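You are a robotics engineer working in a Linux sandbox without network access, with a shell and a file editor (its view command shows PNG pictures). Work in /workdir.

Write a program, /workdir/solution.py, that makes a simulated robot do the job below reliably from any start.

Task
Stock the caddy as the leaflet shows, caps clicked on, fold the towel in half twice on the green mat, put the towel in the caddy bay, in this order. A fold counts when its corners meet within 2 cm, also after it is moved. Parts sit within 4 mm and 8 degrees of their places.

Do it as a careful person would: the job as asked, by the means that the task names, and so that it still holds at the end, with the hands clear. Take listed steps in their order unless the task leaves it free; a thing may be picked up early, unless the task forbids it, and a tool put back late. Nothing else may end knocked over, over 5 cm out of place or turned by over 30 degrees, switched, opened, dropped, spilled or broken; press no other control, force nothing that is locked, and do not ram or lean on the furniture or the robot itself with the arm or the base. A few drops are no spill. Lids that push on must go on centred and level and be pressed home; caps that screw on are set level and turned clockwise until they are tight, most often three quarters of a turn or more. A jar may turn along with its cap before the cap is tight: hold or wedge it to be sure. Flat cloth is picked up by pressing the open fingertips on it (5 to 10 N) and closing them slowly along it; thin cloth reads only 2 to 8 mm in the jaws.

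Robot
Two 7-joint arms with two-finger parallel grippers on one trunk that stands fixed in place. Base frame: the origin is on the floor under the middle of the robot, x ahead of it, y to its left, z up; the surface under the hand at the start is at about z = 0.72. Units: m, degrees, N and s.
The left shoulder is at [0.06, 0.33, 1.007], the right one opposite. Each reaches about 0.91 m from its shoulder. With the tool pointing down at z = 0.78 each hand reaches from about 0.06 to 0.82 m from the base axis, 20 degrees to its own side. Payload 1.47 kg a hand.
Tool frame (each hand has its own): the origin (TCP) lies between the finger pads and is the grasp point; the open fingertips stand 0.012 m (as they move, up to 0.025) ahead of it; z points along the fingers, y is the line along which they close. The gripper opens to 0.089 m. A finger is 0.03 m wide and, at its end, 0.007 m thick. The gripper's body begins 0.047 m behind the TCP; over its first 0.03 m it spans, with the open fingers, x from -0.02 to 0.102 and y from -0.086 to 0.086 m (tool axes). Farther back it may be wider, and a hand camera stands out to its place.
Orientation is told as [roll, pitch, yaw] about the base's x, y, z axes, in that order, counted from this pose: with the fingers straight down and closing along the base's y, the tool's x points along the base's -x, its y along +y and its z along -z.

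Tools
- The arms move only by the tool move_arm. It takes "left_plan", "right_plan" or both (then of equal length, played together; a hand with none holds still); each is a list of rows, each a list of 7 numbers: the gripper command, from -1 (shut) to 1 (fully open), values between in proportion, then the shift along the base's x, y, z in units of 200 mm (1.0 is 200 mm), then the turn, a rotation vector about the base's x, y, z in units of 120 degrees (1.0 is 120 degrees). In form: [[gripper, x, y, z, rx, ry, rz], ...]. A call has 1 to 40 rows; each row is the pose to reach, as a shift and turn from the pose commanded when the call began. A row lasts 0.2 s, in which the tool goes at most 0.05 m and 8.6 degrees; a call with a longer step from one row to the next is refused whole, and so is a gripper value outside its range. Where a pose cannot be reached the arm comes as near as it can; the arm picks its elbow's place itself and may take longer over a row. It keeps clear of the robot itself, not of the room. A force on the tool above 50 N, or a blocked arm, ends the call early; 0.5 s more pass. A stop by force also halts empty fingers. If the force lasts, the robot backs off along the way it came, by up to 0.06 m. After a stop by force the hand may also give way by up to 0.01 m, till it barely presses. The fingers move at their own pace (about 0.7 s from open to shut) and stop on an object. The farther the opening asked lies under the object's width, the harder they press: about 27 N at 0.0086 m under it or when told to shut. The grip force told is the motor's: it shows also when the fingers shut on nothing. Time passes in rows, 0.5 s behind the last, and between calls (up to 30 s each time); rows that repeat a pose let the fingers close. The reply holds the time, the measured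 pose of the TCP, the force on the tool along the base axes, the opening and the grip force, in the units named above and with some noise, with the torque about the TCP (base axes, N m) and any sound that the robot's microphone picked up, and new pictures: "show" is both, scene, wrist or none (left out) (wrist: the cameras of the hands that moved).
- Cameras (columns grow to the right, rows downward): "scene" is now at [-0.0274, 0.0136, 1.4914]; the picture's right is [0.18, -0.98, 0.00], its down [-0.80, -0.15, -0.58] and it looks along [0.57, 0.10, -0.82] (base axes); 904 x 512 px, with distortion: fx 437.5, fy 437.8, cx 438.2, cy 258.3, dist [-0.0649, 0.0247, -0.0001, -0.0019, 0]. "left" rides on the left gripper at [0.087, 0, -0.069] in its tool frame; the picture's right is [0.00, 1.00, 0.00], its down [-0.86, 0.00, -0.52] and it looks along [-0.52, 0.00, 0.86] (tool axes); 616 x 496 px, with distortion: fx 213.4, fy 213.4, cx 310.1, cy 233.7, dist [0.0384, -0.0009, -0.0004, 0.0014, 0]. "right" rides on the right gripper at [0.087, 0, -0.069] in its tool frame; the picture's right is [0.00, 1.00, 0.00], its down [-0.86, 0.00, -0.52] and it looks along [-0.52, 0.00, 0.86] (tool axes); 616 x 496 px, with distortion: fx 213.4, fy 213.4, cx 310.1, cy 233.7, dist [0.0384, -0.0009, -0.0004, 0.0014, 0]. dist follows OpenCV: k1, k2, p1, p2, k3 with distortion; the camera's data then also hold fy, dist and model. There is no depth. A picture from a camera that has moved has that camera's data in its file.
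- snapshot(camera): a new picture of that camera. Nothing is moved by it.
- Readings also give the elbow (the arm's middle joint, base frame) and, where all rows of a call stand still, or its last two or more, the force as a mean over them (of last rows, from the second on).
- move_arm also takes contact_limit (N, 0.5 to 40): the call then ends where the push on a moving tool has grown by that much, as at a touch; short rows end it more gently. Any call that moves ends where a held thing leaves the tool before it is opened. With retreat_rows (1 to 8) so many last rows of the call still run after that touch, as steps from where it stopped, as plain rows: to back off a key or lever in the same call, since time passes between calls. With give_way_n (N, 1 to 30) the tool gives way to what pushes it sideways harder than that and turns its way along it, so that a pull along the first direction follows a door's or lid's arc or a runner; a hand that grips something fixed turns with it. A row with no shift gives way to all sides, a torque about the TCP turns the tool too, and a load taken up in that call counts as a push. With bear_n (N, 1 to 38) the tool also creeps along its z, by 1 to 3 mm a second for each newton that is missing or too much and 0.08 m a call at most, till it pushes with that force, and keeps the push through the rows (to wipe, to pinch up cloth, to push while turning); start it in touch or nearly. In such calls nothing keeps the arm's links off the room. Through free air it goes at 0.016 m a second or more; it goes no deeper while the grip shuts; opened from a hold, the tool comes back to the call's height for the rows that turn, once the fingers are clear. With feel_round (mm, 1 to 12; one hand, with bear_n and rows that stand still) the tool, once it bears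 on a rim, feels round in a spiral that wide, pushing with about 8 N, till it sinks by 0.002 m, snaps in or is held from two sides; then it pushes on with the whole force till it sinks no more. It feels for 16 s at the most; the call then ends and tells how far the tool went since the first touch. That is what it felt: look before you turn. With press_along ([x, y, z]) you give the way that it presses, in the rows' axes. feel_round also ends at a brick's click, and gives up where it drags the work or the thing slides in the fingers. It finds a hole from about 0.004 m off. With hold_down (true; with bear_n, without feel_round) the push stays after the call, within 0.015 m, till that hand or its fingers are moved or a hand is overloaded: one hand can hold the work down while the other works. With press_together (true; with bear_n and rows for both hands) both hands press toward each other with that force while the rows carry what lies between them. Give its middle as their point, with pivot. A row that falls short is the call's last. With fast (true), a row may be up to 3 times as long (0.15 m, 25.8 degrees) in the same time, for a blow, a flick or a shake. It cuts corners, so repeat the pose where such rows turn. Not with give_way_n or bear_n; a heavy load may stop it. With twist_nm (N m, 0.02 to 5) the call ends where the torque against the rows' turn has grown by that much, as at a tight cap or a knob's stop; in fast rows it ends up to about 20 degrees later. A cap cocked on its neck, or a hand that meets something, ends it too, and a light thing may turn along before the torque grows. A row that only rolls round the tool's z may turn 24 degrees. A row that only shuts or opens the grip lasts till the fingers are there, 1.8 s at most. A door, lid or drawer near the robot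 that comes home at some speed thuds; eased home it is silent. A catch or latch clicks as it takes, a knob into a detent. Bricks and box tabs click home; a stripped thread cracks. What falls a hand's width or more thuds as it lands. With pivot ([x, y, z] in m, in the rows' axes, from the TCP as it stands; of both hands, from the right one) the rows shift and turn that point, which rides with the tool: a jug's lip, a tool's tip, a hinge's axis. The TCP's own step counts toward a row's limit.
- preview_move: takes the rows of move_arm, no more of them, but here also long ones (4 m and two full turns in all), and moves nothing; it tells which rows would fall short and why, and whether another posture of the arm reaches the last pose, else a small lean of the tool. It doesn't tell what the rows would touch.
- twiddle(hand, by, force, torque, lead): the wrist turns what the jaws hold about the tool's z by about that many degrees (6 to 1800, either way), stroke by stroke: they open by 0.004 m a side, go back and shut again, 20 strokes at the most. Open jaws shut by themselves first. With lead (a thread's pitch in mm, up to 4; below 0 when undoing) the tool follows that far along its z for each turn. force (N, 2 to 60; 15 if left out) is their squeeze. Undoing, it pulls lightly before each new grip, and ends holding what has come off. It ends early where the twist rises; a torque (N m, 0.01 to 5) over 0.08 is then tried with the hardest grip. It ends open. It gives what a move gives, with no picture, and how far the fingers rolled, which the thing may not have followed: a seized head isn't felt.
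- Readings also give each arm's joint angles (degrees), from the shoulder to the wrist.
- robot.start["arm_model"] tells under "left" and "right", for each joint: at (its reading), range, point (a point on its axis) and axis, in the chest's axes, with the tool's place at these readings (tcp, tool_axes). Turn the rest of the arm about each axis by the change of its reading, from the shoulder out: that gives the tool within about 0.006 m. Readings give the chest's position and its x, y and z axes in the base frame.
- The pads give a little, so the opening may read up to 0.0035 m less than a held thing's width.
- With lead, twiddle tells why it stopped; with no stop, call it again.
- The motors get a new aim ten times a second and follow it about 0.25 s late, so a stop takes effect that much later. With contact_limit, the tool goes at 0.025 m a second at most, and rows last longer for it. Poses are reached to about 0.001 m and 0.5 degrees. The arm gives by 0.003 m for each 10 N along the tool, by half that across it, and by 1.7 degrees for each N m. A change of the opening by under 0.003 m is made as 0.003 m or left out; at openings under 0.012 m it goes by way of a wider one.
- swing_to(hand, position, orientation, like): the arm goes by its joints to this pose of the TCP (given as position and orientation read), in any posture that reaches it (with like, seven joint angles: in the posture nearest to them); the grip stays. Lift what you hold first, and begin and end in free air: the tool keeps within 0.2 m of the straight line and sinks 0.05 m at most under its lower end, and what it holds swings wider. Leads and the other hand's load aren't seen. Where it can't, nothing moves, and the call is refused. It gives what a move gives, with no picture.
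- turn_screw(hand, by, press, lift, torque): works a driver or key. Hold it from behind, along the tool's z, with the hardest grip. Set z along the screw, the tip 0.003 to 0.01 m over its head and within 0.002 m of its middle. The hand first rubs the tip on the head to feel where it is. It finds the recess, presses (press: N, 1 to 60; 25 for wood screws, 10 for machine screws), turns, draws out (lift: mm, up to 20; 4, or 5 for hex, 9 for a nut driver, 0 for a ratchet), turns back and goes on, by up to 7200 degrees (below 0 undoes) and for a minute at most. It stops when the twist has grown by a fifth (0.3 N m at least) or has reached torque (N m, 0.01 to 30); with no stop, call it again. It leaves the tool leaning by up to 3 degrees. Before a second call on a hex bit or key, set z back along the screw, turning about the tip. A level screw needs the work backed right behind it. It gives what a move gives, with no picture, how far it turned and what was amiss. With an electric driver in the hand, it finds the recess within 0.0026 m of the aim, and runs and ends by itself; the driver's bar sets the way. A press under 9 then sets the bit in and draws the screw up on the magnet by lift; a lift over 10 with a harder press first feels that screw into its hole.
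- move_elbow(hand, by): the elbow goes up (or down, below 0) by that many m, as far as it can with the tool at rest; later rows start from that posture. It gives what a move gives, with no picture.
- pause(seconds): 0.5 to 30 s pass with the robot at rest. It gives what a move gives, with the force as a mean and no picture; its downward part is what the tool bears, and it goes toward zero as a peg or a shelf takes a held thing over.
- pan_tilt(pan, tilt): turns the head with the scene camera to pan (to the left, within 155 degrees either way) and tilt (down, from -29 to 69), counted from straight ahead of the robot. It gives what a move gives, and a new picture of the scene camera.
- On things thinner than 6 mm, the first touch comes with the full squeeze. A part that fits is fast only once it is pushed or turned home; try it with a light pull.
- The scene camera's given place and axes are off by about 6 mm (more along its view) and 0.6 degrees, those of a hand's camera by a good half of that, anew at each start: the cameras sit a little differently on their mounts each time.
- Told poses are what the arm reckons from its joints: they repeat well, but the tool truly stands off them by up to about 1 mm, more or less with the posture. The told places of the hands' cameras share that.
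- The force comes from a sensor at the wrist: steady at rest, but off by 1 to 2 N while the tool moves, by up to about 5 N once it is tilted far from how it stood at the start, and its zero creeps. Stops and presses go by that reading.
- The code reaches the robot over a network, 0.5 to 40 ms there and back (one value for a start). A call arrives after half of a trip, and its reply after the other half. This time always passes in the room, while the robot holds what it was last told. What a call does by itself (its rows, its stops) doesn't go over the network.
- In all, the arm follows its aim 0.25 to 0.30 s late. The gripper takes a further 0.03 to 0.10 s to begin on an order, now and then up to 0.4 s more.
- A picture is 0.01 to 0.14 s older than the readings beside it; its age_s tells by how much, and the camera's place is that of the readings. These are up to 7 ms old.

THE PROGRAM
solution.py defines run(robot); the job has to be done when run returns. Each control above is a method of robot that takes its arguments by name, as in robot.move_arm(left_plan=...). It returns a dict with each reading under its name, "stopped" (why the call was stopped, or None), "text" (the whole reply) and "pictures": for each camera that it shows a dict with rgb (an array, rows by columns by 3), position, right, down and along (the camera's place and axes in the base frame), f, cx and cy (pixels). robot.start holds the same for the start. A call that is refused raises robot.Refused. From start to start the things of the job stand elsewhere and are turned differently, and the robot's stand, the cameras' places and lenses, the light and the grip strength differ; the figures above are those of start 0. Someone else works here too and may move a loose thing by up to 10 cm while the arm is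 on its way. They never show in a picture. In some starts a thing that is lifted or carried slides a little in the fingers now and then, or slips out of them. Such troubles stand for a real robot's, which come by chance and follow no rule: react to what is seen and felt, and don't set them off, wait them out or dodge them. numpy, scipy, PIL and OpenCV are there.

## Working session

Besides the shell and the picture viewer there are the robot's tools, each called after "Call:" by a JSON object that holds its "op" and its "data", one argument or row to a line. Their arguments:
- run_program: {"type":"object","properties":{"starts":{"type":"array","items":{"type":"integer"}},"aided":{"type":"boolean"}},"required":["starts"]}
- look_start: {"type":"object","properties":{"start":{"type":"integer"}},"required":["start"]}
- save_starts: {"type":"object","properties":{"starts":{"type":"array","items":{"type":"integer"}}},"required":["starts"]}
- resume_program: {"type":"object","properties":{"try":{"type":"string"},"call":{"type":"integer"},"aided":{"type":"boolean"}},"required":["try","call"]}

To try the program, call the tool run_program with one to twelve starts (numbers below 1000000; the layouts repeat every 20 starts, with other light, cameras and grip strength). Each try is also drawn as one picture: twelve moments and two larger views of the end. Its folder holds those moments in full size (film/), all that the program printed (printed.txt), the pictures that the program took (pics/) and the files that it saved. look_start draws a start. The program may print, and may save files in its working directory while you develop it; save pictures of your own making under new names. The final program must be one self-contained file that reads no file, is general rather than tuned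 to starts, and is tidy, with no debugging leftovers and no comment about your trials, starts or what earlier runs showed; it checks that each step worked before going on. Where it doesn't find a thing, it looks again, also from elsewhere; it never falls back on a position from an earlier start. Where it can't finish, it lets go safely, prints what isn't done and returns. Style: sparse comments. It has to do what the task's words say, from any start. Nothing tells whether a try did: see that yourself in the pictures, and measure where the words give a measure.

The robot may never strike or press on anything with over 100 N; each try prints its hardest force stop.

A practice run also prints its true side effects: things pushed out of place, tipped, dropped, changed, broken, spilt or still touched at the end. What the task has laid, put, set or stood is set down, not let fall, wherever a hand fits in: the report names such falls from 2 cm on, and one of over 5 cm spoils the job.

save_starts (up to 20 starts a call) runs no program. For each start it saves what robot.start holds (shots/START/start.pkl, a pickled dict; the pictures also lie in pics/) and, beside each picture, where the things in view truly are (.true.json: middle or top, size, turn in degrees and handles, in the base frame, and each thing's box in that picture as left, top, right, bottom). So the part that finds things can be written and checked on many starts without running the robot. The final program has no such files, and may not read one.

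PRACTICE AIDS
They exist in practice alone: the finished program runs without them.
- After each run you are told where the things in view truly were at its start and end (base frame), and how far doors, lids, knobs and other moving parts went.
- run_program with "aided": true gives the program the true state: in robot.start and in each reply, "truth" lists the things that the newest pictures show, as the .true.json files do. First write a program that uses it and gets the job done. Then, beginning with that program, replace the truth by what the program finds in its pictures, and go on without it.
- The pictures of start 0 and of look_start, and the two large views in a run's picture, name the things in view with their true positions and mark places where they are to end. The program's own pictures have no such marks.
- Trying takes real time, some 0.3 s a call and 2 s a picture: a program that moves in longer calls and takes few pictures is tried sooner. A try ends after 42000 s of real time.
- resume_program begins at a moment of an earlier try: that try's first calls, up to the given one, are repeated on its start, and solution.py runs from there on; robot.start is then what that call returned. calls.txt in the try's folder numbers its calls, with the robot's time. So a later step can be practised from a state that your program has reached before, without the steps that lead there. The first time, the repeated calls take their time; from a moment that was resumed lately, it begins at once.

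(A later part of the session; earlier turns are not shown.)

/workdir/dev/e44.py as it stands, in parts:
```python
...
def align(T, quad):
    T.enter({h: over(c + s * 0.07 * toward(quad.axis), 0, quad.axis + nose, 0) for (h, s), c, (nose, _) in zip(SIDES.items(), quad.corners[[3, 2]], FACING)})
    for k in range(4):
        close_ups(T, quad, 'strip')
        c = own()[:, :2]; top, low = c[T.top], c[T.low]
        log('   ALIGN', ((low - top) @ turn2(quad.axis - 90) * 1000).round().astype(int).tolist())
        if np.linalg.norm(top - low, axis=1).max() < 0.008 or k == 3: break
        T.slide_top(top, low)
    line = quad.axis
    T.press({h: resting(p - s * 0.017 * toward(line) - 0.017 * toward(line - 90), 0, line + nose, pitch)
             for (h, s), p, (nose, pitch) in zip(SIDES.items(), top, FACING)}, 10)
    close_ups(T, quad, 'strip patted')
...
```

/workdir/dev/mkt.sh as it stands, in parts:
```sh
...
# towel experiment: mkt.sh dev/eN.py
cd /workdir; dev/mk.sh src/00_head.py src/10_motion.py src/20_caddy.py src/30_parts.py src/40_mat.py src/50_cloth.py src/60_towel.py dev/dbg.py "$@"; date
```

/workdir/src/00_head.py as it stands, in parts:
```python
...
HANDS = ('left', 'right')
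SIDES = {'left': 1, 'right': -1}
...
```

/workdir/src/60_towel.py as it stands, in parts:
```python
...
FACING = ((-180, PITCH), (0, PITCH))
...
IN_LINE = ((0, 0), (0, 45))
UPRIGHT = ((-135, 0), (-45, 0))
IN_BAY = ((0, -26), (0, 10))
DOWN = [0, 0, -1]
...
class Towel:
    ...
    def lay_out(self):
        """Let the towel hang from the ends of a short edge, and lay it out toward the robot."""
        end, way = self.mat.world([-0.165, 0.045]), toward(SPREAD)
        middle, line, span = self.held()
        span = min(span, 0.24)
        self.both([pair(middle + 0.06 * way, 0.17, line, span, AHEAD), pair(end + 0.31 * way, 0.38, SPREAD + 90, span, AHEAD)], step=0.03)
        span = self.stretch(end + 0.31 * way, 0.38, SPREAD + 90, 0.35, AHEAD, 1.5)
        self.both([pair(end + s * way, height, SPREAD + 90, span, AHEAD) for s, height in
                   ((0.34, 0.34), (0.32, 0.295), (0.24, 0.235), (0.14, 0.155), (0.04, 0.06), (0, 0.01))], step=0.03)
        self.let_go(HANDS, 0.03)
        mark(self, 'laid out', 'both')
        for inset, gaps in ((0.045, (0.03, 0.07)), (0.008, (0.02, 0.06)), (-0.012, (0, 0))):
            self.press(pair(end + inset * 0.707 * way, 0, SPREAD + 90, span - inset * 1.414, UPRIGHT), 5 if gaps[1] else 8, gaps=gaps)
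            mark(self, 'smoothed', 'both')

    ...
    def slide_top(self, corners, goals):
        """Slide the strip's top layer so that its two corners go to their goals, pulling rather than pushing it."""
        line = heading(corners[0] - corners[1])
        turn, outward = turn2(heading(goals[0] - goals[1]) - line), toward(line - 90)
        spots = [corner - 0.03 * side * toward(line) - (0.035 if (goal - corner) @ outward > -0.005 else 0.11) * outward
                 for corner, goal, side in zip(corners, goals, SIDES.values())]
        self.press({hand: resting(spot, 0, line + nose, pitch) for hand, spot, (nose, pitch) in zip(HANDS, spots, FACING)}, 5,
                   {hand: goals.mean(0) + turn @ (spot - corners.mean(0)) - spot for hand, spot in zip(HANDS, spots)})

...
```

```bash
cd /workdir && cat src/50_cloth.py src/40_mat.py
```

```text
# ---------------------------------------------------------------- fingertip moves

TIP = 0.025
FINGER = 0.015


def gentle(poses):
    return all(np.linalg.norm(b[0] - a[0]) < 0.048 and (b[1] * a[1].inv()).magnitude() < math.radians(8.2)
               for a, b in zip(poses, poses[1:]))


class Hands:
    """Moves of the fingertips. A stance is (tip, nose, pitch, roll): the compass direction of the hand's camera
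    side, how far the fingers point that way, and how far to the left of it. The hands lean further where their
    reach needs it."""

    def __init__(self, arms):
        self.arms = arms
        self.bearing, self.parked = {}, set()

    def tip(self, hand):
        pos, rot = self.arms.aim[hand]
        return pos - rot.apply(UP) * TIP

    def pose(self, hand, tip, nose, pitch, roll=0):
        rot = lean(roll, nose + 90) * attitude(nose + 180, pitch)
        return self.eased(hand, tip + rot.apply(UP) * TIP, rot)

    def eased(self, hand, pos, rot):
        tip = pos - rot.apply(UP) * TIP
        home, axis = self.arms.chain[hand].shoulder - tip, rot.apply(UP)
        far = np.linalg.norm(home)
        least, most = np.arccos(np.clip((far ** 2 + 0.27 ** 2 - np.array([0.3, 0.695]) ** 2) / (2 * far * 0.27), -1, 0.97))
        angle = math.acos(axis @ home / far)
        rot = Rot.from_rotvec(unit(np.cross(home, axis)) * (np.clip(angle, least, most) - angle)) * rot
        return tip + rot.apply(UP) * TIP, rot

    def enter(self, hand, tip, nose, pitch=0):
        arrived = self.arms.swing(hand, *self.pose(hand, np.array(tip, float), nose, pitch))
        if arrived:
            self.bearing[hand] = (nose, pitch, 0)
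            self.parked.discard(hand)
        return arrived

    def park(self, hand):
        if hand not in self.parked and self.enter(hand, [0.3, SIDES[hand] * 0.55, 1.03], 0):
            self.parked.add(hand)
        return hand in self.parked

    def go(self, ways, step=0.04, gap=None, **options):
        """Follow ways {hand: [stance, ...]} of equal length together; a stance may be cut short."""
        arms = self.arms
        rows = {h: [(*arms.aim[h], None)] for h in ways}
        last = {h: (self.tip(h), *self.bearing[h]) for h in ways}
        for goals in zip(*ways.values()):
            goals = {h: (np.array(goal[0], float), *goal[1:], *last[h][len(goal):]) for h, goal in zip(ways, goals)}
            least = max(math.ceil(np.linalg.norm(goals[h][0] - last[h][0]) / step - 1e-6) for h in ways) or 1
            for count in range(least, least + 60):
                legs = {h: [self.pose(h, *(a + (b - a) * t for a, b in zip(last[h], goals[h])))
                            for t in np.arange(1, count + 1) / count] for h in ways}
                if all(gentle(legs[h]) and gentle([self.pose(h, *last[h]), legs[h][0]]) for h in ways):
                    break
            for h in ways:
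                if not gentle([rows[h][-1], legs[h][0]]):
                    legs[h] = arms.line(h, *legs[h][0], start=rows[h][-1]) + legs[h][1:]
                rows[h] += [(*leg[:2], arms.gap[h] if gap is None else gap) for leg in legs[h]]
            last = goals
        self.bearing.update({h: last[h][1:] for h in ways})
        return arms.play({h: rows[h][1:] for h in ways}, **options)


# ---------------------------------------------------------------- the mat and the towel in pictures

class Mat:
    def __init__(self, x, y, yaw, depth, width):
        self.xy, self.yaw, self.half = np.array([x, y], float), float(yaw), np.array([depth, width]) / 2

    def world(self, uv):
        return self.xy + np.asarray(uv, float) @ turn2(self.yaw).T

    def local(self, xy):
        return (np.asarray(xy, float) - self.xy) @ turn2(self.yaw)


def channels(view):
    return cv2.split(cv2.GaussianBlur(view.rgb.astype(np.float32), (0, 0), 0.7) + 1)


def green_map(view):
    r, g, b = channels(view)
    return ramp(g / r, 1.15, 1.3) * ramp(g / b, 0.9, 1.0) * ramp(g, 15, 25)


def yellow_map(view):
    r, g, b = channels(view)
    return ramp(b / np.minimum(r, g), 0.62, 0.42) * ramp(g / r, 1.3, 1.15) * ramp(g / r, 0.55, 0.62) * ramp(g, 20, 30)


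def largest_patch(mask):
    labels, count = ndimage.label(mask)
    return labels == 1 + np.bincount(labels.ravel(), minlength=2)[1:].argmax() if count else mask


def spot_mat(view):
    """The mat's rough place in a picture of the table, or None."""
    grid = level_grid((0.6, 0.2), (0.4, 0.6), 0.004, MAT)
    green = largest_patch(ndimage.binary_opening(view.sample(green_map(view), grid) > 0.5, iterations=3))
    if green.sum() * 0.004 ** 2 < 0.05:
        return None
    centre, size, angle = cv2.minAreaRect(grid[green][:, :2].astype(np.float32))
    quarter = round(angle / 90)
    return Mat(*centre, angle - 90 * quarter, *(size[::-1] if quarter % 2 else size))


def mat_rims(view, mat, reach):
    """Pixels on the mat's edges, each with its edge's outward normal in the mat's axes."""
    grey, green = log_grey(view), green_map(view)
    offsets = np.linspace(-reach, reach, 25)
    pixels, normals = [], []
    for normal in np.array([(1, 0), (0, 1), (-1, 0), (0, -1)]):
        line = (normal + np.linspace(-0.95, 0.95, 40)[:, None] * normal[::-1]) * mat.half
        inner, outer = (view.sample(grey, lifted(mat.world(line[:, None] + (offsets + d)[:, None] * normal), MAT), 9)
                        for d in (-0.001, 0.001))
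        offset, strength = peak_offsets(np.exp(outer) - np.exp(inner), offsets)
        rim = line + offset[:, None] * normal
        keep = (strength > 12) & (outer.max(1) < 8) & (view.sample(green, lifted(mat.world(rim - 0.006 * normal), MAT)) > 0.5)
        rim = view.project(lifted(mat.world(rim), MAT))
        keep &= in_sight(view, rim)
        pixels.append(rim[keep])
        normals.append(np.tile(normal, (keep.sum(), 1)))
    return np.vstack(pixels), np.vstack(normals)


def fit_mat(views, mat):
    """Refine the mat and the mounting errors of the cameras in views {camera: [view, ...]} together."""
    prior = np.concatenate([[*mat.xy, mat.yaw, *(2 * mat.half)], *(seen[0].fix for seen in views.values())])
    spread = np.array([0.03, 0.03, 5, 0.03, 0.03] + [0.005, 0.005, 0.005, 0.009, 0.009, 0.009] * len(views))

    def unpack(values):
        return Mat(*values[:5]), [view.with_fix(fix) for fix, seen in zip(values[5:].reshape(-1, 6), views.values())
                                  for view in seen]

    def misfit(values, rims):
        mat, fixed = unpack(values)
        errors = [(mat.local(view.on_level(pixels, MAT)[:, :2]) * normals).sum(1) - np.abs(normals) @ mat.half
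                  for view, (pixels, normals) in zip(fixed, rims) if len(pixels)]
        return np.concatenate([*errors, (values - prior) / spread * 0.001])

    state = prior
    for reach in (0.03, 0.012, 0.005, 0.003):
        mat, fixed = unpack(state)
        rims = [mat_rims(view, mat, reach) for view in fixed]
        state = optimize.least_squares(misfit, state, args=(rims,), loss='cauchy', f_scale=reach / 4, x_scale=spread,
                                       max_nfev=15).x
    return Mat(*state[:5]), dict(zip(views, state[5:].reshape(-1, 6)))


def towel_in(view, centre, half, cell, z=MAT + 0.002):
    grid = level_grid(centre, half, cell, z)
    mask = (view.sample(yellow_map(view), grid) > 0.5) & in_sight(view, view.project(grid))
    return Outline(grid[largest_patch(ndimage.binary_opening(mask))][:, :2], cell, view.pos - z * UP)


class Outline:
    """The points of a level that the towel covers, as seen from eye (with its height over that level)."""

    def __init__(self, points, cell, eye):
        if len(points) * cell ** 2 < 2e-4:
            raise Missed('the towel is not where it was')
        self.points, self.cell, self.eye = points, cell, eye
        self.area = len(points) * cell ** 2

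    def near(self, point, radius):
        return self.points[np.linalg.norm(self.points - point, axis=1) < radius]

    def angle(self, tip):
        """The angle that the cloth fills round a point."""
        return 360 * len(self.near(tip, 0.04)) * self.cell ** 2 / (math.pi * 0.04 ** 2)

    def tip(self, inward):
        """The outermost point against a compass direction, and the direction in which the cloth lies from it."""
        points = self.points
        for _ in range(2):
            depth = points @ toward(inward)
            tip = points[depth < depth.min() + 0.004].mean(0)
            tip += toward(inward) * (depth.min() - tip @ toward(inward))
            points = self.near(tip, 0.045)
            inward += np.clip(wrap(heading(points.mean(0) - tip) - inward), -20, 20) if len(points) else 0
        return tip, inward

    def corner(self, outward, window):
        """The corner of the box round the last stretch of cloth toward a compass direction."""
        axes = turn2(outward - 45)
        coords = self.points @ axes
        return axes @ coords[(coords > coords[coords.sum(1).argmax()] - window).all(1)].max(0)

    def quad(self, axis, thick):
        """The figure of four straight edges that fits a towel so thick, lying roughly along a compass direction."""
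        axis += (cv2.minAreaRect(self.points.astype(np.float32))[2] - axis + 45) % 90 - 45
        lines = []
        for normal in (axis + turn for turn in (0, 90, 180, 270)):
            out, along = (self.points @ turn2(normal)).T
            bins = np.linspace(*(along.min() + np.ptp(along) * np.array([0.12, 0.88])), 13)
            rim = [out[(along >= a) & (along < b)].max(initial=out.min()) for a, b in zip(bins, bins[1:])]
            slope, offset = stats.siegelslopes(rim, (bins[1:] + bins[:-1]) / 2)
            offset -= thick * max(0, offset + slope * bins[6] - self.eye[:2] @ toward(normal)) / self.eye[2]
            lines.append((*(toward(normal) - np.clip(slope, -0.5, 0.5) * toward(normal + 90)),
                          offset + (slope - np.clip(slope, -0.5, 0.5)) * bins[6]))
        return Quad(np.array([np.linalg.solve(both[:, :2], both[:, 2]) for both in np.stack([lines, np.roll(lines, -1, 0)], 1)]), self)


class Quad:
    """Corners in the order front left, back left, back right, front right; the front is along the axis."""

    def __init__(self, corners, outline):
        self.corners, self.outline = corners, outline
        self.sides = np.linalg.norm(corners - np.roll(corners, -1, 0), axis=1)
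        self.front, self.back = corners[[0, 3]], corners[[1, 2]]
        self.axis = heading(self.front.mean(0) - self.back.mean(0))

    def fits(self, lengths, widths, most_skew=0.035, most_gap=0.025):
        """Whether it is a rectangle with its sides in these ranges, filled to its corners."""
        skew = np.ptp(np.linalg.norm(self.corners[:2] - self.corners[2:], axis=1))
        gaps = [np.linalg.norm(self.outline.points - corner, axis=1).min() for corner in self.corners]
        filled = self.outline.area / max(cv2.contourArea(self.corners.astype(np.float32)), 1e-6)
        log('   quad', self.corners.round(3).tolist(), 'sides', self.sides.round(3), 'skew %.3f' % skew, 'gaps', np.round(gaps, 3), 'filled %.3f' % filled)
        return (all(low < side < high for side, (low, high) in zip(self.sides, (lengths, widths) * 2))
                and skew < most_skew and max(gaps) < most_gap and abs(filled - 1.02) < 0.08)


def seam(view, centre, direction):
    """How plainly an edge that lies on more cloth runs in about a compass direction near a point."""
    grey, yellow, best = np.log(view.rgb[..., :2].astype(np.float32).mean(2) + 6), yellow_map(view), 0.0
    for angle in direction + np.arange(-18, 19, 2):
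        grid = lifted(centre + level_grid((0, 0), 0.11, 0.0015, 0)[..., :2] @ turn2(angle).T, MAT + 0.003)
        inside = ndimage.minimum_filter(view.sample(yellow, grid) > 0.5, (41, 11), mode='constant')
        shade = ndimage.uniform_filter1d(view.sample(grey, grid), 41, axis=0)
        best = max(best, (np.minimum(np.roll(shade, 2, 1), np.roll(shade, -2, 1)) - shade)[inside].max(initial=0))
    return best
```

```bash
cd /workdir && cat src/00_head.py src/10_motion.py
```

```text
"""Stock the cleaning caddy, fold the towel twice on the mat and lay it in the caddy's bay."""
import functools
import itertools
import math

import cv2
import numpy as np
from scipy import ndimage, optimize, stats
from scipy.spatial.transform import Rotation as Rot

TABLE = 0.72
MAT = TABLE + 0.002
HANDS = ('left', 'right')
SIDES = {'left': 1, 'right': -1}
FULL = 0.089
TOOL_AT_REST = np.diag([-1.0, 1.0, -1.0])
UP = np.array([0.0, 0.0, 1.0])


class Failed(Exception):
    """The job can't be finished."""


class Missed(Exception):
    """A step went wrong, but can be tried again after a fresh look."""


def unit(v):
    return np.asarray(v, float) / max(np.linalg.norm(v), 1e-12)


def at(xy, z):
    return np.array([xy[0], xy[1], z], float)


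def heading(v):
    return math.degrees(math.atan2(v[1], v[0]))


def toward(angle):
    return np.array([math.cos(math.radians(angle)), math.sin(math.radians(angle))])


def wrap(angle):
    return (angle + 180) % 360 - 180


def turn2(angle):
    c, s = toward(angle)
    return np.array([[c, -s], [s, c]])


def attitude(yaw, pitch=0.0):
    return Rot.from_euler('xyz', [0, pitch, yaw], degrees=True)


def lean(tilt, direction):
    """Rotation that swings the fingers by tilt degrees toward a compass direction."""
    return Rot.from_rotvec(at(toward(direction - 90), 0) * math.radians(tilt))


def split(rot):
    """A hand's rotation as a lean (rotation vector) and a yaw."""
    axis = rot.apply(UP)
    tilt = unit(np.cross(UP, axis)) * math.acos(np.clip(axis[2], -1, 1))
    return tilt, math.degrees((Rot.from_rotvec(-tilt) * rot).as_rotvec()[2])


# ---------------------------------------------------------------- cameras and arms

class View:
    """A picture with its camera; fix is the mounting error (shift, rotation vector), gap the hand's opening."""

    def __init__(self, picture, fix=np.zeros(6), gap=None):
        self.picture, self.fix, self.gap = picture, fix, gap
        self.rgb = picture['rgb']
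        axes = np.array([picture['right'], picture['down'], picture['along']], float)
        self.pos = np.array(picture['position'], float) + fix[:3] @ axes
        self.axes = Rot.from_rotvec(fix[3:]).as_matrix() @ axes
        self.f = np.array([picture['f'], picture.get('fy', picture['f'])], float)
        self.centre = np.array([picture['cx'], picture['cy']], float)
        self.dist = np.array(picture.get('dist', np.zeros(5)), float)

    def with_fix(self, fix):
        return View(self.picture, fix, self.gap)

    def project(self, points):
        q = (np.asarray(points, float) - self.pos) @ self.axes.T
        depth = np.maximum(q[..., 2], 1e-6)
        x, y = np.clip(q[..., 0] / depth, -2.2, 2.2), np.clip(q[..., 1] / depth, -2.2, 2.2)
        k1, k2, p1, p2, k3 = self.dist
        r2 = x * x + y * y
        gain = 1 + r2 * (k1 + r2 * (k2 + r2 * k3))
        return np.stack([x * gain + 2 * p1 * x * y + p2 * (r2 + 2 * x * x),
                         y * gain + 2 * p2 * x * y + p1 * (r2 + 2 * y * y)], -1) * self.f + self.centre

    def rays(self, pixels):
        pixels = np.asarray(pixels, float)
        lens = np.array([[self.f[0], 0, self.centre[0]], [0, self.f[1], self.centre[1]], [0, 0, 1]])
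        flat = cv2.undistortPointsIter(pixels.reshape(-1, 1, 2), lens, self.dist, None, None, (3, 20, 1e-9))
        rays = np.c_[flat.reshape(-1, 2), np.ones(len(flat))] @ self.axes
        return (rays / np.linalg.norm(rays, axis=1)[:, None]).reshape(pixels.shape[:-1] + (3,))

    def on_level(self, pixels, z):
        rays = self.rays(pixels)
        return self.pos + rays * ((z - self.pos[2]) / rays[..., 2])[..., None]

    def sample(self, image, points, outside=0):
        uv = self.project(points).astype(np.float32)
        grid = uv.reshape(-1, uv.shape[-2], 2)
        values = cv2.remap(image, grid, None, cv2.INTER_LINEAR, borderValue=(outside,) * 4)
        return values.reshape(uv.shape[:-1] + image.shape[2:])


class Chain:
    """Kinematics of one arm."""

    def __init__(self, model, chest):
        self.at = np.radians(model['at'])
        self.low, self.high = np.radians(model['range']).T
        self.points = np.array(model['point']) + chest
        self.axes = np.array([unit(a) for a in model['axis']])
        self.skews = np.array([np.cross(np.eye(3), a) for a in self.axes])
        self.tcp = np.array(model['tcp']) + chest
        self.tool = Rot.from_matrix(np.array(model['tool_axes']).T).as_matrix()
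        self.shoulder = self.points[0]
        self.side = np.sign(self.shoulder[1])

    def forward(self, joints):
        rot, shift, points, axes = np.eye(3), np.zeros(3), [], []
        for axis, skew, point, angle in zip(self.axes, self.skews, self.points, joints - self.at):
            points.append(rot @ point + shift)
            axes.append(rot @ axis)
            step = np.eye(3) + math.sin(angle) * skew + (1 - math.cos(angle)) * skew @ skew
            shift = shift + rot @ (point - step @ point)
            rot = rot @ step
        return rot @ self.tcp + shift, rot @ self.tool, np.array(points), np.array(axes)

    def wrist(self, pos, rot):
        return pos + rot.apply([0, 0, 0.245])

    def twist(self, pos, rot):
        """Rough angle of the last joint with the elbow up."""
        return wrap(180 + self.side * (split(rot)[1] - heading(self.wrist(pos, rot) - self.shoulder)))

    def posture(self, pos, rot, elbow=0.0, bent=30.0):
        """Joint angles for a pose with joint 3 held at elbow degrees, or None."""
        first = -self.side * heading(self.wrist(pos, rot) - self.shoulder)
        joints = np.radians([first - 0.8 * elbow, 30, elbow, 85, 0, 60, self.twist(pos, rot)])
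        aim, free = rot.as_matrix() @ TOOL_AT_REST, [0, 1, 3, 4, 5, 6]
        for _ in range(30):
            tcp, tool, points, axes = self.forward(joints)
            error = np.r_[pos - tcp, 0.3 * cv2.Rodrigues(aim @ tool.T)[0].ravel()]
            if np.linalg.norm(error) < 3e-4:
                joints = np.degrees(joints)
                joints[6] = wrap(joints[6])
                inside = np.all((joints > np.degrees(self.low) + 6) & (joints < np.degrees(self.high) - 6))
                return joints if inside and joints[3] > bent else None
            jacobian = np.c_[np.cross(axes, tcp - points), 0.3 * axes].T[:, free]
            step = jacobian.T @ np.linalg.solve(jacobian @ jacobian.T + 1e-4 * np.eye(6), error)
            joints[free] += step * min(1, 0.5 / np.abs(step).max())
        return None


class Arms:
    """Absolute moves on top of the robot's relative rows."""

    def __init__(self, robot):
        self.robot = robot
        self.reply = robot.start
        chest = np.array(self.reply['chest position'])
        self.chain = {h: Chain(robot.start['arm_model'][h], chest) for h in HANDS}
        self.gap = {h: FULL for h in HANDS}
        self.aim = {h: self.pose(h) for h in HANDS}
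        self.fix = {name: np.zeros(6) for name in (*HANDS, 'scene')}
        self.short = False
        self.snaps = 0

    def pose(self, hand):
        return (np.array(self.reply[hand + '_position'], float),
                Rot.from_euler('xyz', self.reply[hand + '_orientation'], degrees=True))

    def force(self, hand):
        return np.array(self.reply[hand + '_force'], float)

    def opening(self, hand):
        return self.reply[hand + '_opening']

    def look(self, camera):
        picture = self.robot.snapshot(camera=camera)['pictures'][camera]
        return View(picture, self.fix[camera], self.opening(camera) if camera in HANDS else None)

    def line(self, hand, pos=None, rot=None, gap=None, step=0.045, count=None, start=None):
        """Rows (position, rotation, gap) along a straight line, turning the way the wrist can."""
        pos0, rot0 = start[:2] if start else self.aim[hand]
        pos = pos0 if pos is None else np.array(pos, float)
        rot = rot0 if rot is None else rot
        gap = (start[2] if start else self.gap[hand]) if gap is None else gap
        (tilt0, yaw0), (tilt, yaw) = split(rot0), split(rot)
        chain = self.chain[hand]
        wanted = chain.side * (chain.twist(pos, rot) - chain.twist(pos0, rot0))
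        turn = wrap(yaw - yaw0)
        if abs(turn) > 5:
            turn = wanted + wrap(turn - wanted)
        angle = math.hypot(turn, math.degrees(np.linalg.norm(tilt - tilt0)))
        count = max(count or 1, math.ceil(np.linalg.norm(pos - pos0) / step), math.ceil(angle / 7.5))
        return [(pos0 + (pos - pos0) * t, Rot.from_rotvec(tilt0 + (tilt - tilt0) * t) * attitude(yaw0 + turn * t), gap)
                for t in np.arange(1, count + 1) / count]

    def play(self, ways, **options):
        """Run the rows of one or both hands; True if all of them ran."""
        count = max(len(way) for way in ways.values())
        ways = {h: list(way) + [way[-1]] * (count - len(way)) for h, way in ways.items()}
        first = 0
        while first < count:
            plans = {h: [[min(1.0, 2 * gap / FULL - 1), *((pos - self.aim[h][0]) / 0.2),
                          *(np.degrees((rot * self.aim[h][1].inv()).as_rotvec()) / 120)]
                         for pos, rot, gap in way[first:first + 40]] for h, way in ways.items()}
            size = min(next((i for i, row in enumerate(plan) if np.linalg.norm(row[4:]) > 1.4), len(plan))
                       for plan in plans.values())
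            self.reply = self.robot.move_arm(
                **{h + '_plan': np.array(plan[:size]).tolist() for h, plan in plans.items()}, **options)
            first += size
            self.short = 'out of reach' in self.reply['text']
            self.snaps += 'snap' in self.reply['text'] or 'click' in self.reply['text']
            astray = self.short or bool(self.reply['stopped'])
            for h, way in ways.items():
                pos, rot, self.gap[h] = way[first - 1]
                drifted = np.linalg.norm(self.force(h)) < 2 and np.linalg.norm(self.pose(h)[0] - pos) > 0.002
                self.aim[h] = self.pose(h) if astray or drifted or 'bear_n' in options else (pos, rot)
            if astray:
                return False
        return True

    def move(self, hand, pos=None, rot=None, gap=None, step=0.045, count=None, **options):
        return self.play({hand: self.line(hand, pos, rot, gap, step, count)}, **options)

    def swing(self, hand, pos, rot):
        """Go by the joints to a pose in free air, in a known posture."""
        postures = (self.chain[hand].posture(pos, rot, elbow) for elbow in (0, -20, 20))
        joints = next((joints for joints in postures if joints is not None), None)
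        if joints is None:
            return False
        try:
            self.reply = self.robot.swing_to(hand=hand, position=[float(v) for v in pos], like=joints.tolist(),
                                             orientation=rot.as_euler('xyz', degrees=True).tolist())
        except self.robot.Refused:
            return False
        arrived = np.linalg.norm(self.pose(hand)[0] - pos) < 0.004 and not self.reply['stopped']
        self.aim[hand] = (np.array(pos, float), rot) if arrived else self.pose(hand)
        return arrived
```

```bash
cd /workdir && cat dev/harness.py dev/mock4.py dev/dbg.py dev/common.py dev/mks.sh
```

```text
# kinematic clearances of the towel steps in all layouts: harness.py [NAME=value ...] [layouts]
import sys; sys.path.insert(0,'/workdir/dev')
exec(open('/workdir/dev/lib.py').read())
from scipy.spatial import cKDTree
exec(open('/workdir/dev/e44.py').read().split('T0 = {}')[0])
for n in 'log corners spread_of folded brief rec mark'.split(): globals()[n]=lambda *a,**k: None
nearest=lambda p:''
import time
args=[a for a in sys.argv[1:] if '=' not in a]
for a in sys.argv[1:]:
    if '=' in a: exec(a)
L=pickle.load(open('/workdir/tmp/layouts.pkl','rb'))
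S=pickle.load(open('/workdir/shots/0/start.pkl','rb'))
class Robot:
    class Refused(Exception): pass
    def __init__(s): s.start=S; s.r=dict(S,stopped=None,time_s=0); s.rows=[]; s.taut=None
    def state(s): return {h:(np.array(s.r[h+'_position']),Rot.from_euler('xyz',s.r[h+'_orientation'],degrees=True),s.r[h+'_opening']) for h in HANDS}
    def snapshot(s,camera): return {'pictures':{camera:S['pictures'][camera]}}
    def swing_to(s,hand,position,orientation,like=None):
        s.r=dict(s.r,text=''); s.r[hand+'_position']=position; s.r[hand+'_orientation']=orientation; s.rows.append(s.state()); s.r['time_s']+=3; return s.r
    def move_arm(s,**kw):
        s0=s.state(); n=max(len(kw.get(h+'_plan',[])) for h in HANDS); s.r=dict(s.r,text='',stopped=None); s.r['time_s']+=0.5+0.2*n
        for h in HANDS:
            if h+'_plan' in kw:
                P=np.array(kw[h+'_plan']); assert 1<=len(P)<=40 and np.abs(P[:,0]).max()<=1
                Q=np.vstack([np.zeros(7),P]); assert np.linalg.norm(np.diff(Q[:,1:4],axis=0),axis=1).max()<=0.25001
                R=Rot.from_rotvec(np.radians(Q[:,4:]*120)); assert np.degrees((R[1:]*R[:-1].inv()).magnitude()).max()<=8.6
        for i in range(n):
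            for h in HANDS:
                if h+'_plan' in kw:
                    p=np.array(kw[h+'_plan'][i])
                    s.r[h+'_position']=(s0[h][0]+p[1:4]*0.2).tolist()
                    s.r[h+'_orientation']=(Rot.from_rotvec(np.radians(p[4:]*120))*s0[h][1]).as_euler('xyz',degrees=True).tolist()
                    s.r[h+'_opening']=max(0.003,(p[0]+1)/2*0.089)
            if i%2==0 or i==n-1: s.rows.append(s.state())
            if 'contact_limit' in kw and 'left_plan' in kw and 'right_plan' in kw and s.taut:
                st=s.state(); tips=[st[h][0]-st[h][1].apply(UP)*TIP for h in HANDS]
                if np.linalg.norm(tips[0]-tips[1])>s.taut[0]: s.taut.pop(0); s.r['stopped']='x'; break
        return s.r
def rect(c,size,yaw):
    g=level_grid((0,0),np.array(size)/2,0.002,0)[...,:2].reshape(-1,2)
    return Outline(np.array(c)+g@turn2(yaw).T,0.002,np.array([0,0,.77]))
def wedge(tip,nose):
    return rect(tip+0.05*2**.5*toward(nose),(.1,.1),nose+45)
WHERE={}
def judge(A,rows,bodies,caddy):
    WHERE.clear()
    worst=dict(hand=1,arm=1,part=1,caddy=1,j7=0,j4=180,ik=0,j6=0,tiltl=0,tiltr=0)
    for st in rows:
        sk,cl={},{}
        for h,(pos,rot,gap) in st.items():
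            j=A.chain[h].posture(pos,rot,0,bent=10)
            cl[h]=pos+np.vstack(hand_points(gap))@tool_axes(rot).T
            worst['tilt'+h[0]]=max(worst['tilt'+h[0]],math.degrees(np.linalg.norm(split(rot)[0])))
            if j is None: worst['ik']+=1; WHERE['ik']=h[0]+str(((pos-at(m.xy,MAT))*100).round().astype(int).tolist()); continue
            p=A.chain[h].forward(np.radians(j))[2]; pts=[p[0],p[3],p[4],p[6],pos+rot.apply(UP)*0.12]
            sk[h]=np.vstack([np.linspace(a,b,10) for a,b in zip(pts,pts[1:])])
            worst['j7']=max(worst['j7'],abs(j[6])); worst['j4']=min(worst['j4'],j[3]); worst['j6']=max(worst['j6'],abs(j[5]-40))
            full=cl[h]; tip=pos-rot.apply(UP)*TIP-at(m.xy,MAT); tag=h[0]+str((tip*100).round().astype(int).tolist()).replace(' ','')
            v=min(*(body_distance(full,b).min() for b in bodies),*(body_distance(sk[h][:31],b).min()-0.06 for b in bodies))
            if v<worst['part']: worst['part']=v; WHERE['part']=tag
            uv=caddy.local(full[:,:2]); outside=np.linalg.norm(np.maximum(np.abs(uv)-CADDY_HALF,0),axis=-1); inside=np.clip((BAY_HALF-np.abs(uv-BAY)).min(-1),0,1)
            v=np.hypot(outside+inside,np.maximum(full[:,2]-CADDY_TOP,0)).min()
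            if v<worst['caddy']: worst['caddy']=v; WHERE['caddy']=tag
        v=cKDTree(cl['left']).query(cl['right'])[0].min()
        if v<worst['hand']: worst['hand']=v; WHERE['hand']=tag
        if len(sk)==2: worst['arm']=min(worst['arm'],cKDTree(sk['left']).query(sk['right'])[0].min())
    return worst
def show(k,name,w,t):
    print(f"{k:2d} {name:7s} t{t:3.0f}",' '.join(f"{n} {v*1000:4.0f}" for n,v in w.items() if n in('hand','arm','part','caddy')),' '.join(f"{n} {v:3.0f}" for n,v in w.items() if n not in('hand','arm','part','caddy')),*(f'{n}@{v}' for n,v in WHERE.items() if n=='ik' or w[n]<0.03))
STEPS=globals().get('STEPS','open,once,align,twice,carry').split(',')
for k in [int(a) for a in args] or (0,2,6,9,10,14,17):
    r=Robot(); A=Arms(r); H=Hands(A); caddy=Caddy(*L[k]['caddy'])
    s=Stocker.__new__(Stocker); s.caddy,s.bodies=caddy,{}
    for n in ORDER: s.bodies[n]=s.seat(n)
    bodies=list(s.bodies.values())
    T=Towel(A,H,caddy,bodies); m=T.mat=Mat(*L[k]['mat'],0,.46,.40); T.unmoved=lambda o:None
    for h in HANDS: H.park(h)
    T.half,T.short,T.force,T.top,T.low=.1795,.052,5,[0,1],[2,3]
    def towel_in(view,centre,half,cell,z=0):
        if half==0.045: return wedge(centre,LAST)
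        if half==0.07:
            o=rect(centre,(.05,.05),0); o.corner=lambda outward,w:centre; return o
        if half==0.04: return rect(FLAT,(.36,.3),SPREAD)
        return QUEUE.pop(0)()
    def scoop(hand,tip,skew=0):
        globals()['LAST']=tip[1]; Towel.scoop(T,hand,tip,skew)
    T.scoop=scoop
    def apex():
        c=(H.tip('right')[:2]+H.tip('left')[:2])/2+.21*toward(DIAGONAL+90)
        return Outline(np.vstack([wedge(c+s*.04*toward(DIAGONAL),DIAGONAL-90-5*s).points for s in (-1,1)]),.002,np.array([0,0,.77]))
    tail=lambda:wedge(m.world([-.225,-.2])+.1*toward(42),42)
    def whole(hand,outline,inwards):
        sc=[0.05*(hand=='left'),0.05*(hand=='right')]
        globals()['seam']=lambda *a: sc.pop(0)
        T.scoop('left',T.loose_tip(outline)); T.opposite_corners(); T.short_edge(); T.lay_out()
    FLAT=m.world([-.165,.045])+.15*toward(SPREAD)
    sc=m.world(globals().get('STRIP',[-0.06,0.005]))
    packet=rect(sc+.075*toward(CREASE),(.15,.18),CREASE)
    def carry(f):
        q=packet.quad(CREASE,0); globals()['own']=lambda:lifted(np.array([q.corners[3]]*3+[q.corners[3]-.015*toward(CREASE)]),MAT); K=groom(T,q); g=T.carry(q,K); T.withdraw(['right']); T.sight({'left':(*g,g[1]-180)})
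    def al():
        q=rect(sc,(.3,.18),CREASE).quad(CREASE,0); globals()['own']=lambda:lifted(np.array([*q.corners[[3,2]],q.corners[3],q.corners[2]+.03*toward(30)]),MAT); align(T,q)
    def out(outline,inwards):
        T.pluck(outline,inwards); print('   ',np.round(H.bearing['left'])); T.trail(); T.let_go(['left'])
    for name,taut,queue,f in (('open',[.43,.25],[tail]*3+[apex],lambda:whole('right',rect(m.world([-.03,0.03]),(.2,.2),30),range(-120,121,15))),
        ('openl',[.43,.25],[tail]*3+[apex],lambda:whole('left',packet,[CREASE-225])),
        ('bay',[],[tail],lambda:out(rect(caddy.world(BAY),(.15,.18),0),[-45,0,-90])),
        ('once',[.26],[],lambda:T.fold_once(rect(FLAT,(.36,.3),SPREAD).quad(SPREAD,0))),
        ('twice',[],[],lambda:T.fold_twice(rect(sc,(.3,.18),CREASE).quad(CREASE,0))),
        ('align',[],[],al),('carry',[],[],lambda:carry(0))):
        if name not in STEPS: continue
        r.rows=[]; r.taut=taut; QUEUE=queue; t0=r.r['time_s']
        try: f(); T.withdraw()
        except Missed as e: print('MISSED',e); T.holding=set(); T.withdraw()
        show(k,name,judge(A,r.rows,bodies,caddy),r.r['time_s']-t0)
# crash test of the towel loop in solution.py with the kinematic robot and synthetic outlines
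import sys,os,pickle,numpy as np
src=open('/workdir/dev/harness.py').read()
os.makedirs('/workdir/tmp/mock',exist_ok=True); os.chdir('/workdir/tmp/mock'); open('log.txt','w')
exec(compile(open('/workdir/solution.py').read(),'solution.py','exec'))
S=pickle.load(open('/workdir/shots/2/start.pkl','rb')); L=pickle.load(open('/workdir/tmp/layouts.pkl','rb')); k=int(sys.argv[1])
exec(src[src.index('class Robot'):src.index('WHERE={}')])
class R(Robot):
    def snapshot(s,camera): return {'pictures':{camera:S['pictures'][camera]},'truth':[dict(name='towel',own_corners=[[.5,.4,.723],[.5,.41,.724],[.51,.4,.725],[.5,.4,.73]],lies_open=.3,top_z=.74)]}
r=R(); A=Arms(r); H=Hands(A); caddy=Caddy(*L[k]['caddy'])
for h in HANDS: H.park(h)
T=Towel(A,H,caddy,stocked(caddy)); m=Mat(*L[k]['mat'],0,.46,.40); T.unmoved=lambda o:None
def survey(): T.mat=m
T.survey=survey; FLAT=[0]
def outline():
    A.look('scene'); sc=m.world([-.06,.005])
    if T.folds in (1,1.5): FLAT[0]=0; r.taut=[]; return rect(sc,(.3,.18),CREASE)
    r.taut=[.43,.25]
    if T.folds==2: return rect(sc+.075*toward(CREASE),(.15,.18),CREASE)
    if T.folds==3: return rect(caddy.world(BAY),(.15,.18),0)
    if FLAT[0]: r.taut=[.26]; return rect(m.world([-.165,.045])+.15*toward(SPREAD),(.36,.3),SPREAD)
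    return rect(m.xy,(.2,.2),30)
T.outline=outline
def towel_in(view,centre,half,cell,z=0):
    if half==0.045: return wedge(centre,LAST)
    if half==0.07:
        o=rect(centre,(.05,.05),0); o.corner=lambda outward,w:centre; return o
    if half==0.04: return rect(m.world([-.165,.045])+.15*toward(SPREAD),(.36,.3),SPREAD)
    if half==0.25: return wedge(m.world([-.225,-.2])+.1*toward(42),42)
    FLAT[0]=1; c=(H.tip('right')[:2]+H.tip('left')[:2])/2+.21*toward(DIAGONAL+90)
    return Outline(np.vstack([wedge(c+s*.04*toward(DIAGONAL),DIAGONAL-90-5*s).points for s in (-1,1)]),.002,np.array([0,0,.77]))
def scoop(hand,tip,skew=0):
    globals()['LAST']=tip[1]; Towel.scoop(T,hand,tip,skew)
T.scoop=scoop; seam=lambda *a: np.random.rand()
try: T.stow()
except Failed as e: print('FAILED',e)
print(r.r['time_s']); print(''.join(l[:120].rstrip()+'\n' for l in open('log.txt') if l.startswith(('STEP','MISS','  CARRY','   probes','   !!'))))

# ---- dev only
import pickle, time
def note(a, h, tag=''):
    r = a.reply
    keep = [l[:170] for l in r['text'].split('\n') if not l.startswith(('left_', 'right_', 'chest', 'head', 'time', 'left joints', 'right joints', 'stopped in row'))]
    log(tag, "t", r['time_s'], f"{r[h + '_position']} {r[h + '_orientation']} F{r[h + '_force']} o{r[h + '_opening']} g{r[h + '_grip_force']} q{[round(v) for v in r[h + '_joint angles']]}", 'STOP' if r['stopped'] else '', keep or '')
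def truth(r):
    return {t['name']: t for t in r.get('truth', [])}
def tw(r):
    t = truth(r).get('towel')
    if t:
        c = np.array(t['own_corners'])
        log("   towel", t['own_corners'], 'open', t['lies_open'], 'top', t['top_z'], 'sides', np.round(np.linalg.norm(c - np.roll(c, 1, 0), axis=1), 3))
        return c
def brief(a, h, tag):
    r = a.reply
    log(f"{tag} {h[0]} t{r['time_s']} z{r[h+'_position'][2]} F{r[h+'_force']} o{r[h+'_opening']} g{r[h+'_grip_force']}", [l[:110] for l in r['text'].split('\n') if not l.startswith(('left_', 'right_', 'chest', 'head', 'time', 'left joints', 'right joints', 'stops so'))] or '')
def park(a, h):
    a.swing(h, np.array([0.3, a.chain[h].side * 0.55, 1.05]), attitude(180))
def corners(a, cam='scene'):
    return tw(a.robot.snapshot(camera=cam))
MODEL = {'left': {'at': [31.41, -6.32, -2.9, 120.87, -0.37, 65.41, -151.31], 'range': [[-175.0, 175.0], [-116.0, 118.0], [-175.0, 175.0], [-3.0, 181.0], [-175.0, 175.0], [-95.0, 178.0], [-175.0, 175.0]], 'point': [[0.06, 0.33, 0.0], [0.06, 0.33, 0.0], [0.0325, 0.3468, 0.2912], [0.0783, 0.3219, 0.297], [0.3801, 0.1574, 0.2251], [0.3801, 0.1574, 0.2251], [0.4469, 0.1209, 0.1281]], 'axis': [[0.0, 0.0, -1.0], [0.5212, 0.8534, 0.0], [0.0939, -0.0573, -0.9939], [0.4777, 0.8785, -0.0056], [-0.7979, 0.4365, 0.4157], [0.48, 0.8773, 0.0002], [-0.0005, 0.0, 1.0]], 'slides': [False, False, False, False, False, False, False], 'tcp': [0.4469, 0.1209, -0.0217], 'tool_axes': [[-1.0, 0.0, -0.0005], [0.0, 1.0, 0.0], [0.0005, 0.0, -1.0]]}, 'right': {'at': [80.16, -31.32, -48.12, 124.14, -23.24, 78.9, -138.75], 'range': [[-175.0, 175.0], [-116.0, 118.0], [-175.0, 175.0], [-3.0, 181.0], [-175.0, 175.0], [-95.0, 178.0], [-175.0, 175.0]], 'point': [[0.06, -0.33, 0.0], [0.06, -0.33, 0.0], [0.034, -0.4801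, 0.2503], [0.0776, -0.4573, 0.2685], [0.3607, -0.2496, 0.2726], [0.3607, -0.2496, 0.2726], [0.4179, -0.1995, 0.1756]], 'axis': [[0.0, 0.0, 1.0], [-0.9853, 0.171, 0.0], [-0.0889, -0.5122, 0.8543], [-0.5489, 0.7408, 0.3871], [0.7378, 0.6471, -0.1922], [-0.6594, 0.7518, -0.0002], [0.0003, 0.0, -1.0]], 'slides': [False, False, False, False, False, False, False], 'tcp': [0.4179, -0.1995, 0.0258], 'tool_axes': [[-1.0, -0.0001, -0.0003], [-0.0001, 1.0, 0.0], [0.0003, 0.0, -1.0]]}}
LOG = []
def log(*args):
    with open('log.txt', 'a') as f: print(*args, file=f)
def resumed(robot):
    robot.start.setdefault('arm_model', MODEL)
    a = Arms(robot)
    for h in HANDS:
        a.gap[h] = 0 if a.opening(h) < 0.012 else a.opening(h)
    return a
def hands_resumed(a):
    H = Hands(a)
    for h in HANDS:
        r = a.aim[h][1]; nose = wrap(split(r)[1] + 180)
        f = lambda v: (r.inv() * lean(v[2], v[0] + 90) * attitude(v[0] + 180, v[1])).as_rotvec()
        H.bearing[h] = tuple(optimize.least_squares(f, [nose, 0, 0]).x.round(1))
    return H

_play = Arms.play
def _logged(self, ways, **options):
    ok = _play(self, ways, **options)
    if not ok and 'as much as was asked' not in self.reply['text'] or 'thud' in self.reply['text']: log('   !!', self.reply['time_s'], [l[:200] for l in self.reply['text'].split('\n') if not l.startswith(('left_', 'right_', 'chest', 'head', 'time', 'left joints', 'right joints', 'stops so'))], [[round(v) for v in self.reply[h + '_joint angles']] for h in ways])
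    return ok
Arms.play = _logged
_swing = Arms.swing
def _swung(self, hand, pos, rot):
    ok = _swing(self, hand, pos, rot)
    if not ok: log('   !! swing failed', hand, np.round(pos, 3), rot.as_euler('xyz', degrees=True).round())
    return ok
Arms.swing = _swung

NAMES={'air duster can':'can','wipes pot':'pot','blue spray bottle':'blue bottle','green spray bottle':'green bottle','swab tube':'swab tube','keyboard brush':'brush','label remover bottle':'remover','blue spray cap':'blue cap','green spray cap':'green cap','red spray cap':'red cap','teal pot lid':'lid'}
TRUE = {}
SHOTS = []
def _look(self, camera):
    r = dict(self.robot.snapshot(camera=camera), time_s=self.reply.get('time_s', 0))
    for n, t in truth(r).items():
        n = NAMES.get(n, n); old = TRUE.get(n)
        if old and 'centre' in t and n != 'towel' and np.linalg.norm(np.subtract(t['centre'], old['centre'])) > 0.004 and n != TRUE.get('held'):
            log('  ## MOVED', n, old['centre'], '->', t['centre'], 'tilt', t.get('tilt'), 'yaw', old['yaw'], t['yaw'], 'between', old['t'], r['time_s'])
        TRUE[n] = dict(t, t=r['time_s'])
    TRUE['now'] = r['time_s']
    p = r['pictures'][camera]
    SHOTS.append(dict(camera=camera, t=r['time_s'], fix=self.fix[camera].copy(), truth=truth(r), gap=self.opening(camera) if camera in HANDS else None,
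                      pose={h: (self.pose(h)[0], self.pose(h)[1].as_matrix()) for h in HANDS}))
    pickle.dump(SHOTS, open('shots.pkl', 'wb'))
    return View(p, self.fix[camera], self.opening(camera) if camera in HANDS else None)
Arms.look = _look
def off(body):
    t = TRUE.get(body.name)
    if not t: return 'no truth'
    e = (body.point(body.shape.height / 2) - t['centre']) * 1000
    return f"[{e[0]:.1f} {e[1]:.1f} {e[2]:.1f} tilt {t['tilt']}{'' if t['t'] == TRUE['now'] else ' OLD'}]"

_pick = Stocker.pick
def _picked(self, body, *args):
    TRUE['held'] = None
    _pick(self, body, *args)
    TRUE['held'] = body.name
Stocker.pick = _picked

def spread_of(a, tag, cam='scene'):
    t = truth(a.robot.snapshot(camera=cam)).get('towel')
    if not t: return log(tag, 'no towel')
    c = np.array(t['own_corners']); d = c[:, None] - c[None]
    log(tag, 'mean', c.mean(0).round(3), 'rel', ((c - c.mean(0)) * 1000).round().astype(int).tolist(), 'max xy %.0f 3d %.0f' % (1000 * np.linalg.norm(d[..., :2], axis=2).max(), 1000 * np.linalg.norm(d, axis=2).max()), 'open', t['lies_open'], 'top', t['top_z'], 'o', a.opening('left'), a.opening('right'))
    return c
def start2(robot):
    a = resumed(robot); T = Towel(a); H = T.hands = hands_resumed(a)
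    T.mat = Mat(0.5603, 0.2494, 0, 0.46, 0.40)
    a.fix.update(scene=np.array([0.0047, -0.0034, 0.0051, -0.0057, -0.0015, -0.0062]), left=np.array([0.0003, -0.0017, -0.0097, -0.0023, 0.006, 0.0031]), right=np.array([-0.0016, -0.0012, 0.0016, 0.0023, -0.0071, 0.0023]))
    return a, T, H

def own():
    t = TRUE.get('towel')
    return np.array(t['own_corners']) if t else None
def nearest(p):
    c = own()
    if c is None: return ''
    d = np.linalg.norm(c[:, :2] - p, axis=1); return f'true corner {d.argmin()} at {1000 * d.min():.0f} z {c[d.argmin(), 2]}'
def folded(folds):
    c = own()
    if c is None: return
    d = 1000 * np.linalg.norm(c[:, None] - c[None], axis=2)
    log('   true', c.round(3).tolist(), 'open', TRUE['towel']['lies_open'], 'top', TRUE['towel']['top_z'], 'DIST', np.sort(d[np.triu_indices(4, 1)]).round().astype(int).tolist())
def stocked(caddy):
    s = Stocker.__new__(Stocker); s.caddy, s.bodies = caddy, {}
    for n in ORDER: s.bodies[n] = s.seat(n)
    return list(s.bodies.values())

import traceback, os
_advance = Towel.advance
STATES = []
def _adv(self):
    STATES.append(dict(t=self.arms.reply['time_s'], mat=[*self.mat.xy, self.mat.yaw, *(2 * self.mat.half)], caddy=[*self.caddy.xy, self.caddy.yaw],
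                       fix={k: v.tolist() for k, v in self.arms.fix.items()}, folds=self.folds))
    pickle.dump(STATES, open('states.pkl', 'wb'))
    return _advance(self)
Towel.advance = _adv
def coin(n=2): return os.urandom(1)[0] % n
def towel_only(robot):
    a = Arms(robot); H = Hands(a)
    H.park('left')
    S = Stocker(a, H)
    S.survey()
    T = truth(robot.start); bodies = []
    for n, t in T.items():
        if n in NAMES: bodies.append(Body(NAMES[n], at(t['centre'], TABLE)))
    log('STOCKED', a.reply['time_s'])
    a.move('right', at(a.aim['right'][0], 1.0), gap=FULL)
    H.park('right')
    try:
        Towel(a, H, S.caddy, bodies).stow()
    except Failed as e:
        log('FAILED', e)
    except Exception:
        log(traceback.format_exc()); print('CRASH in towel')
    a.look('scene'); log('END', a.reply['time_s']); folded(2)
#!/bin/bash
cd /workdir; cat src/[0-8]*.py dev/dbg.py dev/common.py "$@" > solution.py; python3 -c "import ast;ast.parse(open('solution.py').read())"; python3 -m pyflakes solution.py 2>/dev/null | grep undefined; wc -l solution.py
```

```bash
cd /workdir && python3 - <<'E'
import re
p='src/60_towel.py'; s=open(p).read()
s=s.replace("((0.045, (0.03, 0.07)), (0.008, (0.02, 0.06))","((0.035, (0.03, 0.07)), (0.008, (0.02, 0.06))")
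s=s.replace("UPRIGHT = ((-135, 0), (-45, 0))","UPRIGHT = ((-135, 0), (-45, 0))\nREACHING = ((-100, 10), (-60, 35))")
s=s.replace("for hand, spot, (nose, pitch) in zip(HANDS, spots, FACING)}, 5,","for hand, spot, (nose, pitch) in zip(HANDS, spots, REACHING)}, 5,")
open(p,'w').write(s)
p='dev/e44.py'; s=open(p).read()
s=s.replace("for (h, s), p, (nose, pitch) in zip(SIDES.items(), top, FACING)}, 10)","for (h, s), p, (nose, pitch) in zip(SIDES.items(), top, REACHING)}, 10)")
open(p,'w').write(s)
E
cd dev && time python3 harness.py "STEPS='open,align'" 0 2 6 10 14 17 1 5
```

```text
 0 open    t126 hand   29 arm  196 part  165 caddy   29 j7 148 j4  54 ik   0 j6  65 tiltl  29 tiltr  41 caddy@r[9,-16,2] hand@r[-17,-6,2]
 0 align   t 58 hand  147 arm  278 part  175 caddy   52 j7  93 j4  31 ik   0 j6  40 tiltl  10 tiltr  38
 2 open    t126 hand   26 arm  201 part  202 caddy   59 j7 140 j4  55 ik   0 j6  64 tiltl  27 tiltr  30 hand@r[-17,-6,3]
 2 align   t 58 hand  147 arm  278 part  248 caddy   80 j7  85 j4  56 ik   0 j6  40 tiltl  10 tiltr  35
 6 open    t127 hand   26 arm  206 part  185 caddy   41 j7 131 j4  43 ik   1 j6  72 tiltl  41 tiltr  36 hand@r[-17,-6,3] ik@l[-16, 7, 8]
 6 align   t 58 hand  147 arm  278 part  237 caddy   61 j7  95 j4  53 ik   0 j6  40 tiltl  10 tiltr  35
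10 open    t127 hand   34 arm  209 part  171 caddy   22 j7 142 j4  46 ik   0 j6  65 tiltl  42 tiltr  51 caddy@r[9,-16,2]
10 align   t 59 hand  146 arm  285 part  171 caddy   43 j7  86 j4  26 ik  28 j6  40 tiltl  10 tiltr  50 ik@r[6, -8, 3]
14 open    t127 hand   26 arm  206 part  238 caddy  100 j7 132 j4  56 ik   0 j6  69 tiltl  35 tiltr  32 hand@r[-17,-6,3]
14 align   t 58 hand  147 arm  278 part  298 caddy  121 j7  93 j4  56 ik   0 j6  40 tiltl  10 tiltr  35
17 open    t126 hand   26 arm  208 part  206 caddy   47 j7 127 j4  51 ik   1 j6  71 tiltl  27 tiltr  25 hand@r[-17,-6,4] ik@r[-13, -12, 7]
17 align   t 58 hand  147 arm  278 part  251 caddy   71 j7  96 j4  57 ik   0 j6  40 tiltl  10 tiltr  35
 1 open    t127 hand   26 arm  198 part  210 caddy   64 j7 143 j4  52 ik   0 j6  64 tiltl  34 tiltr  43 hand@r[-17,-6,3]
 1 align   t 59 hand  147 arm  279 part  217 caddy   86 j7  85 j4  37 ik   6 j6  40 tiltl  10 tiltr  39 ik@r[7, -6, 4]
 5 open    t127 hand   26 arm  202 part  208 caddy   65 j7 139 j4  55 ik   0 j6  65 tiltl  34 tiltr  37 hand@r[-17,-6,3]
 5 align   t 58 hand  147 arm  278 part  244 caddy   87 j7  87 j4  52 ik   0 j6  40 tiltl  10 tiltr  35
real	0m22.052s
user	0m22.132s
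sys	0m0.072s
```

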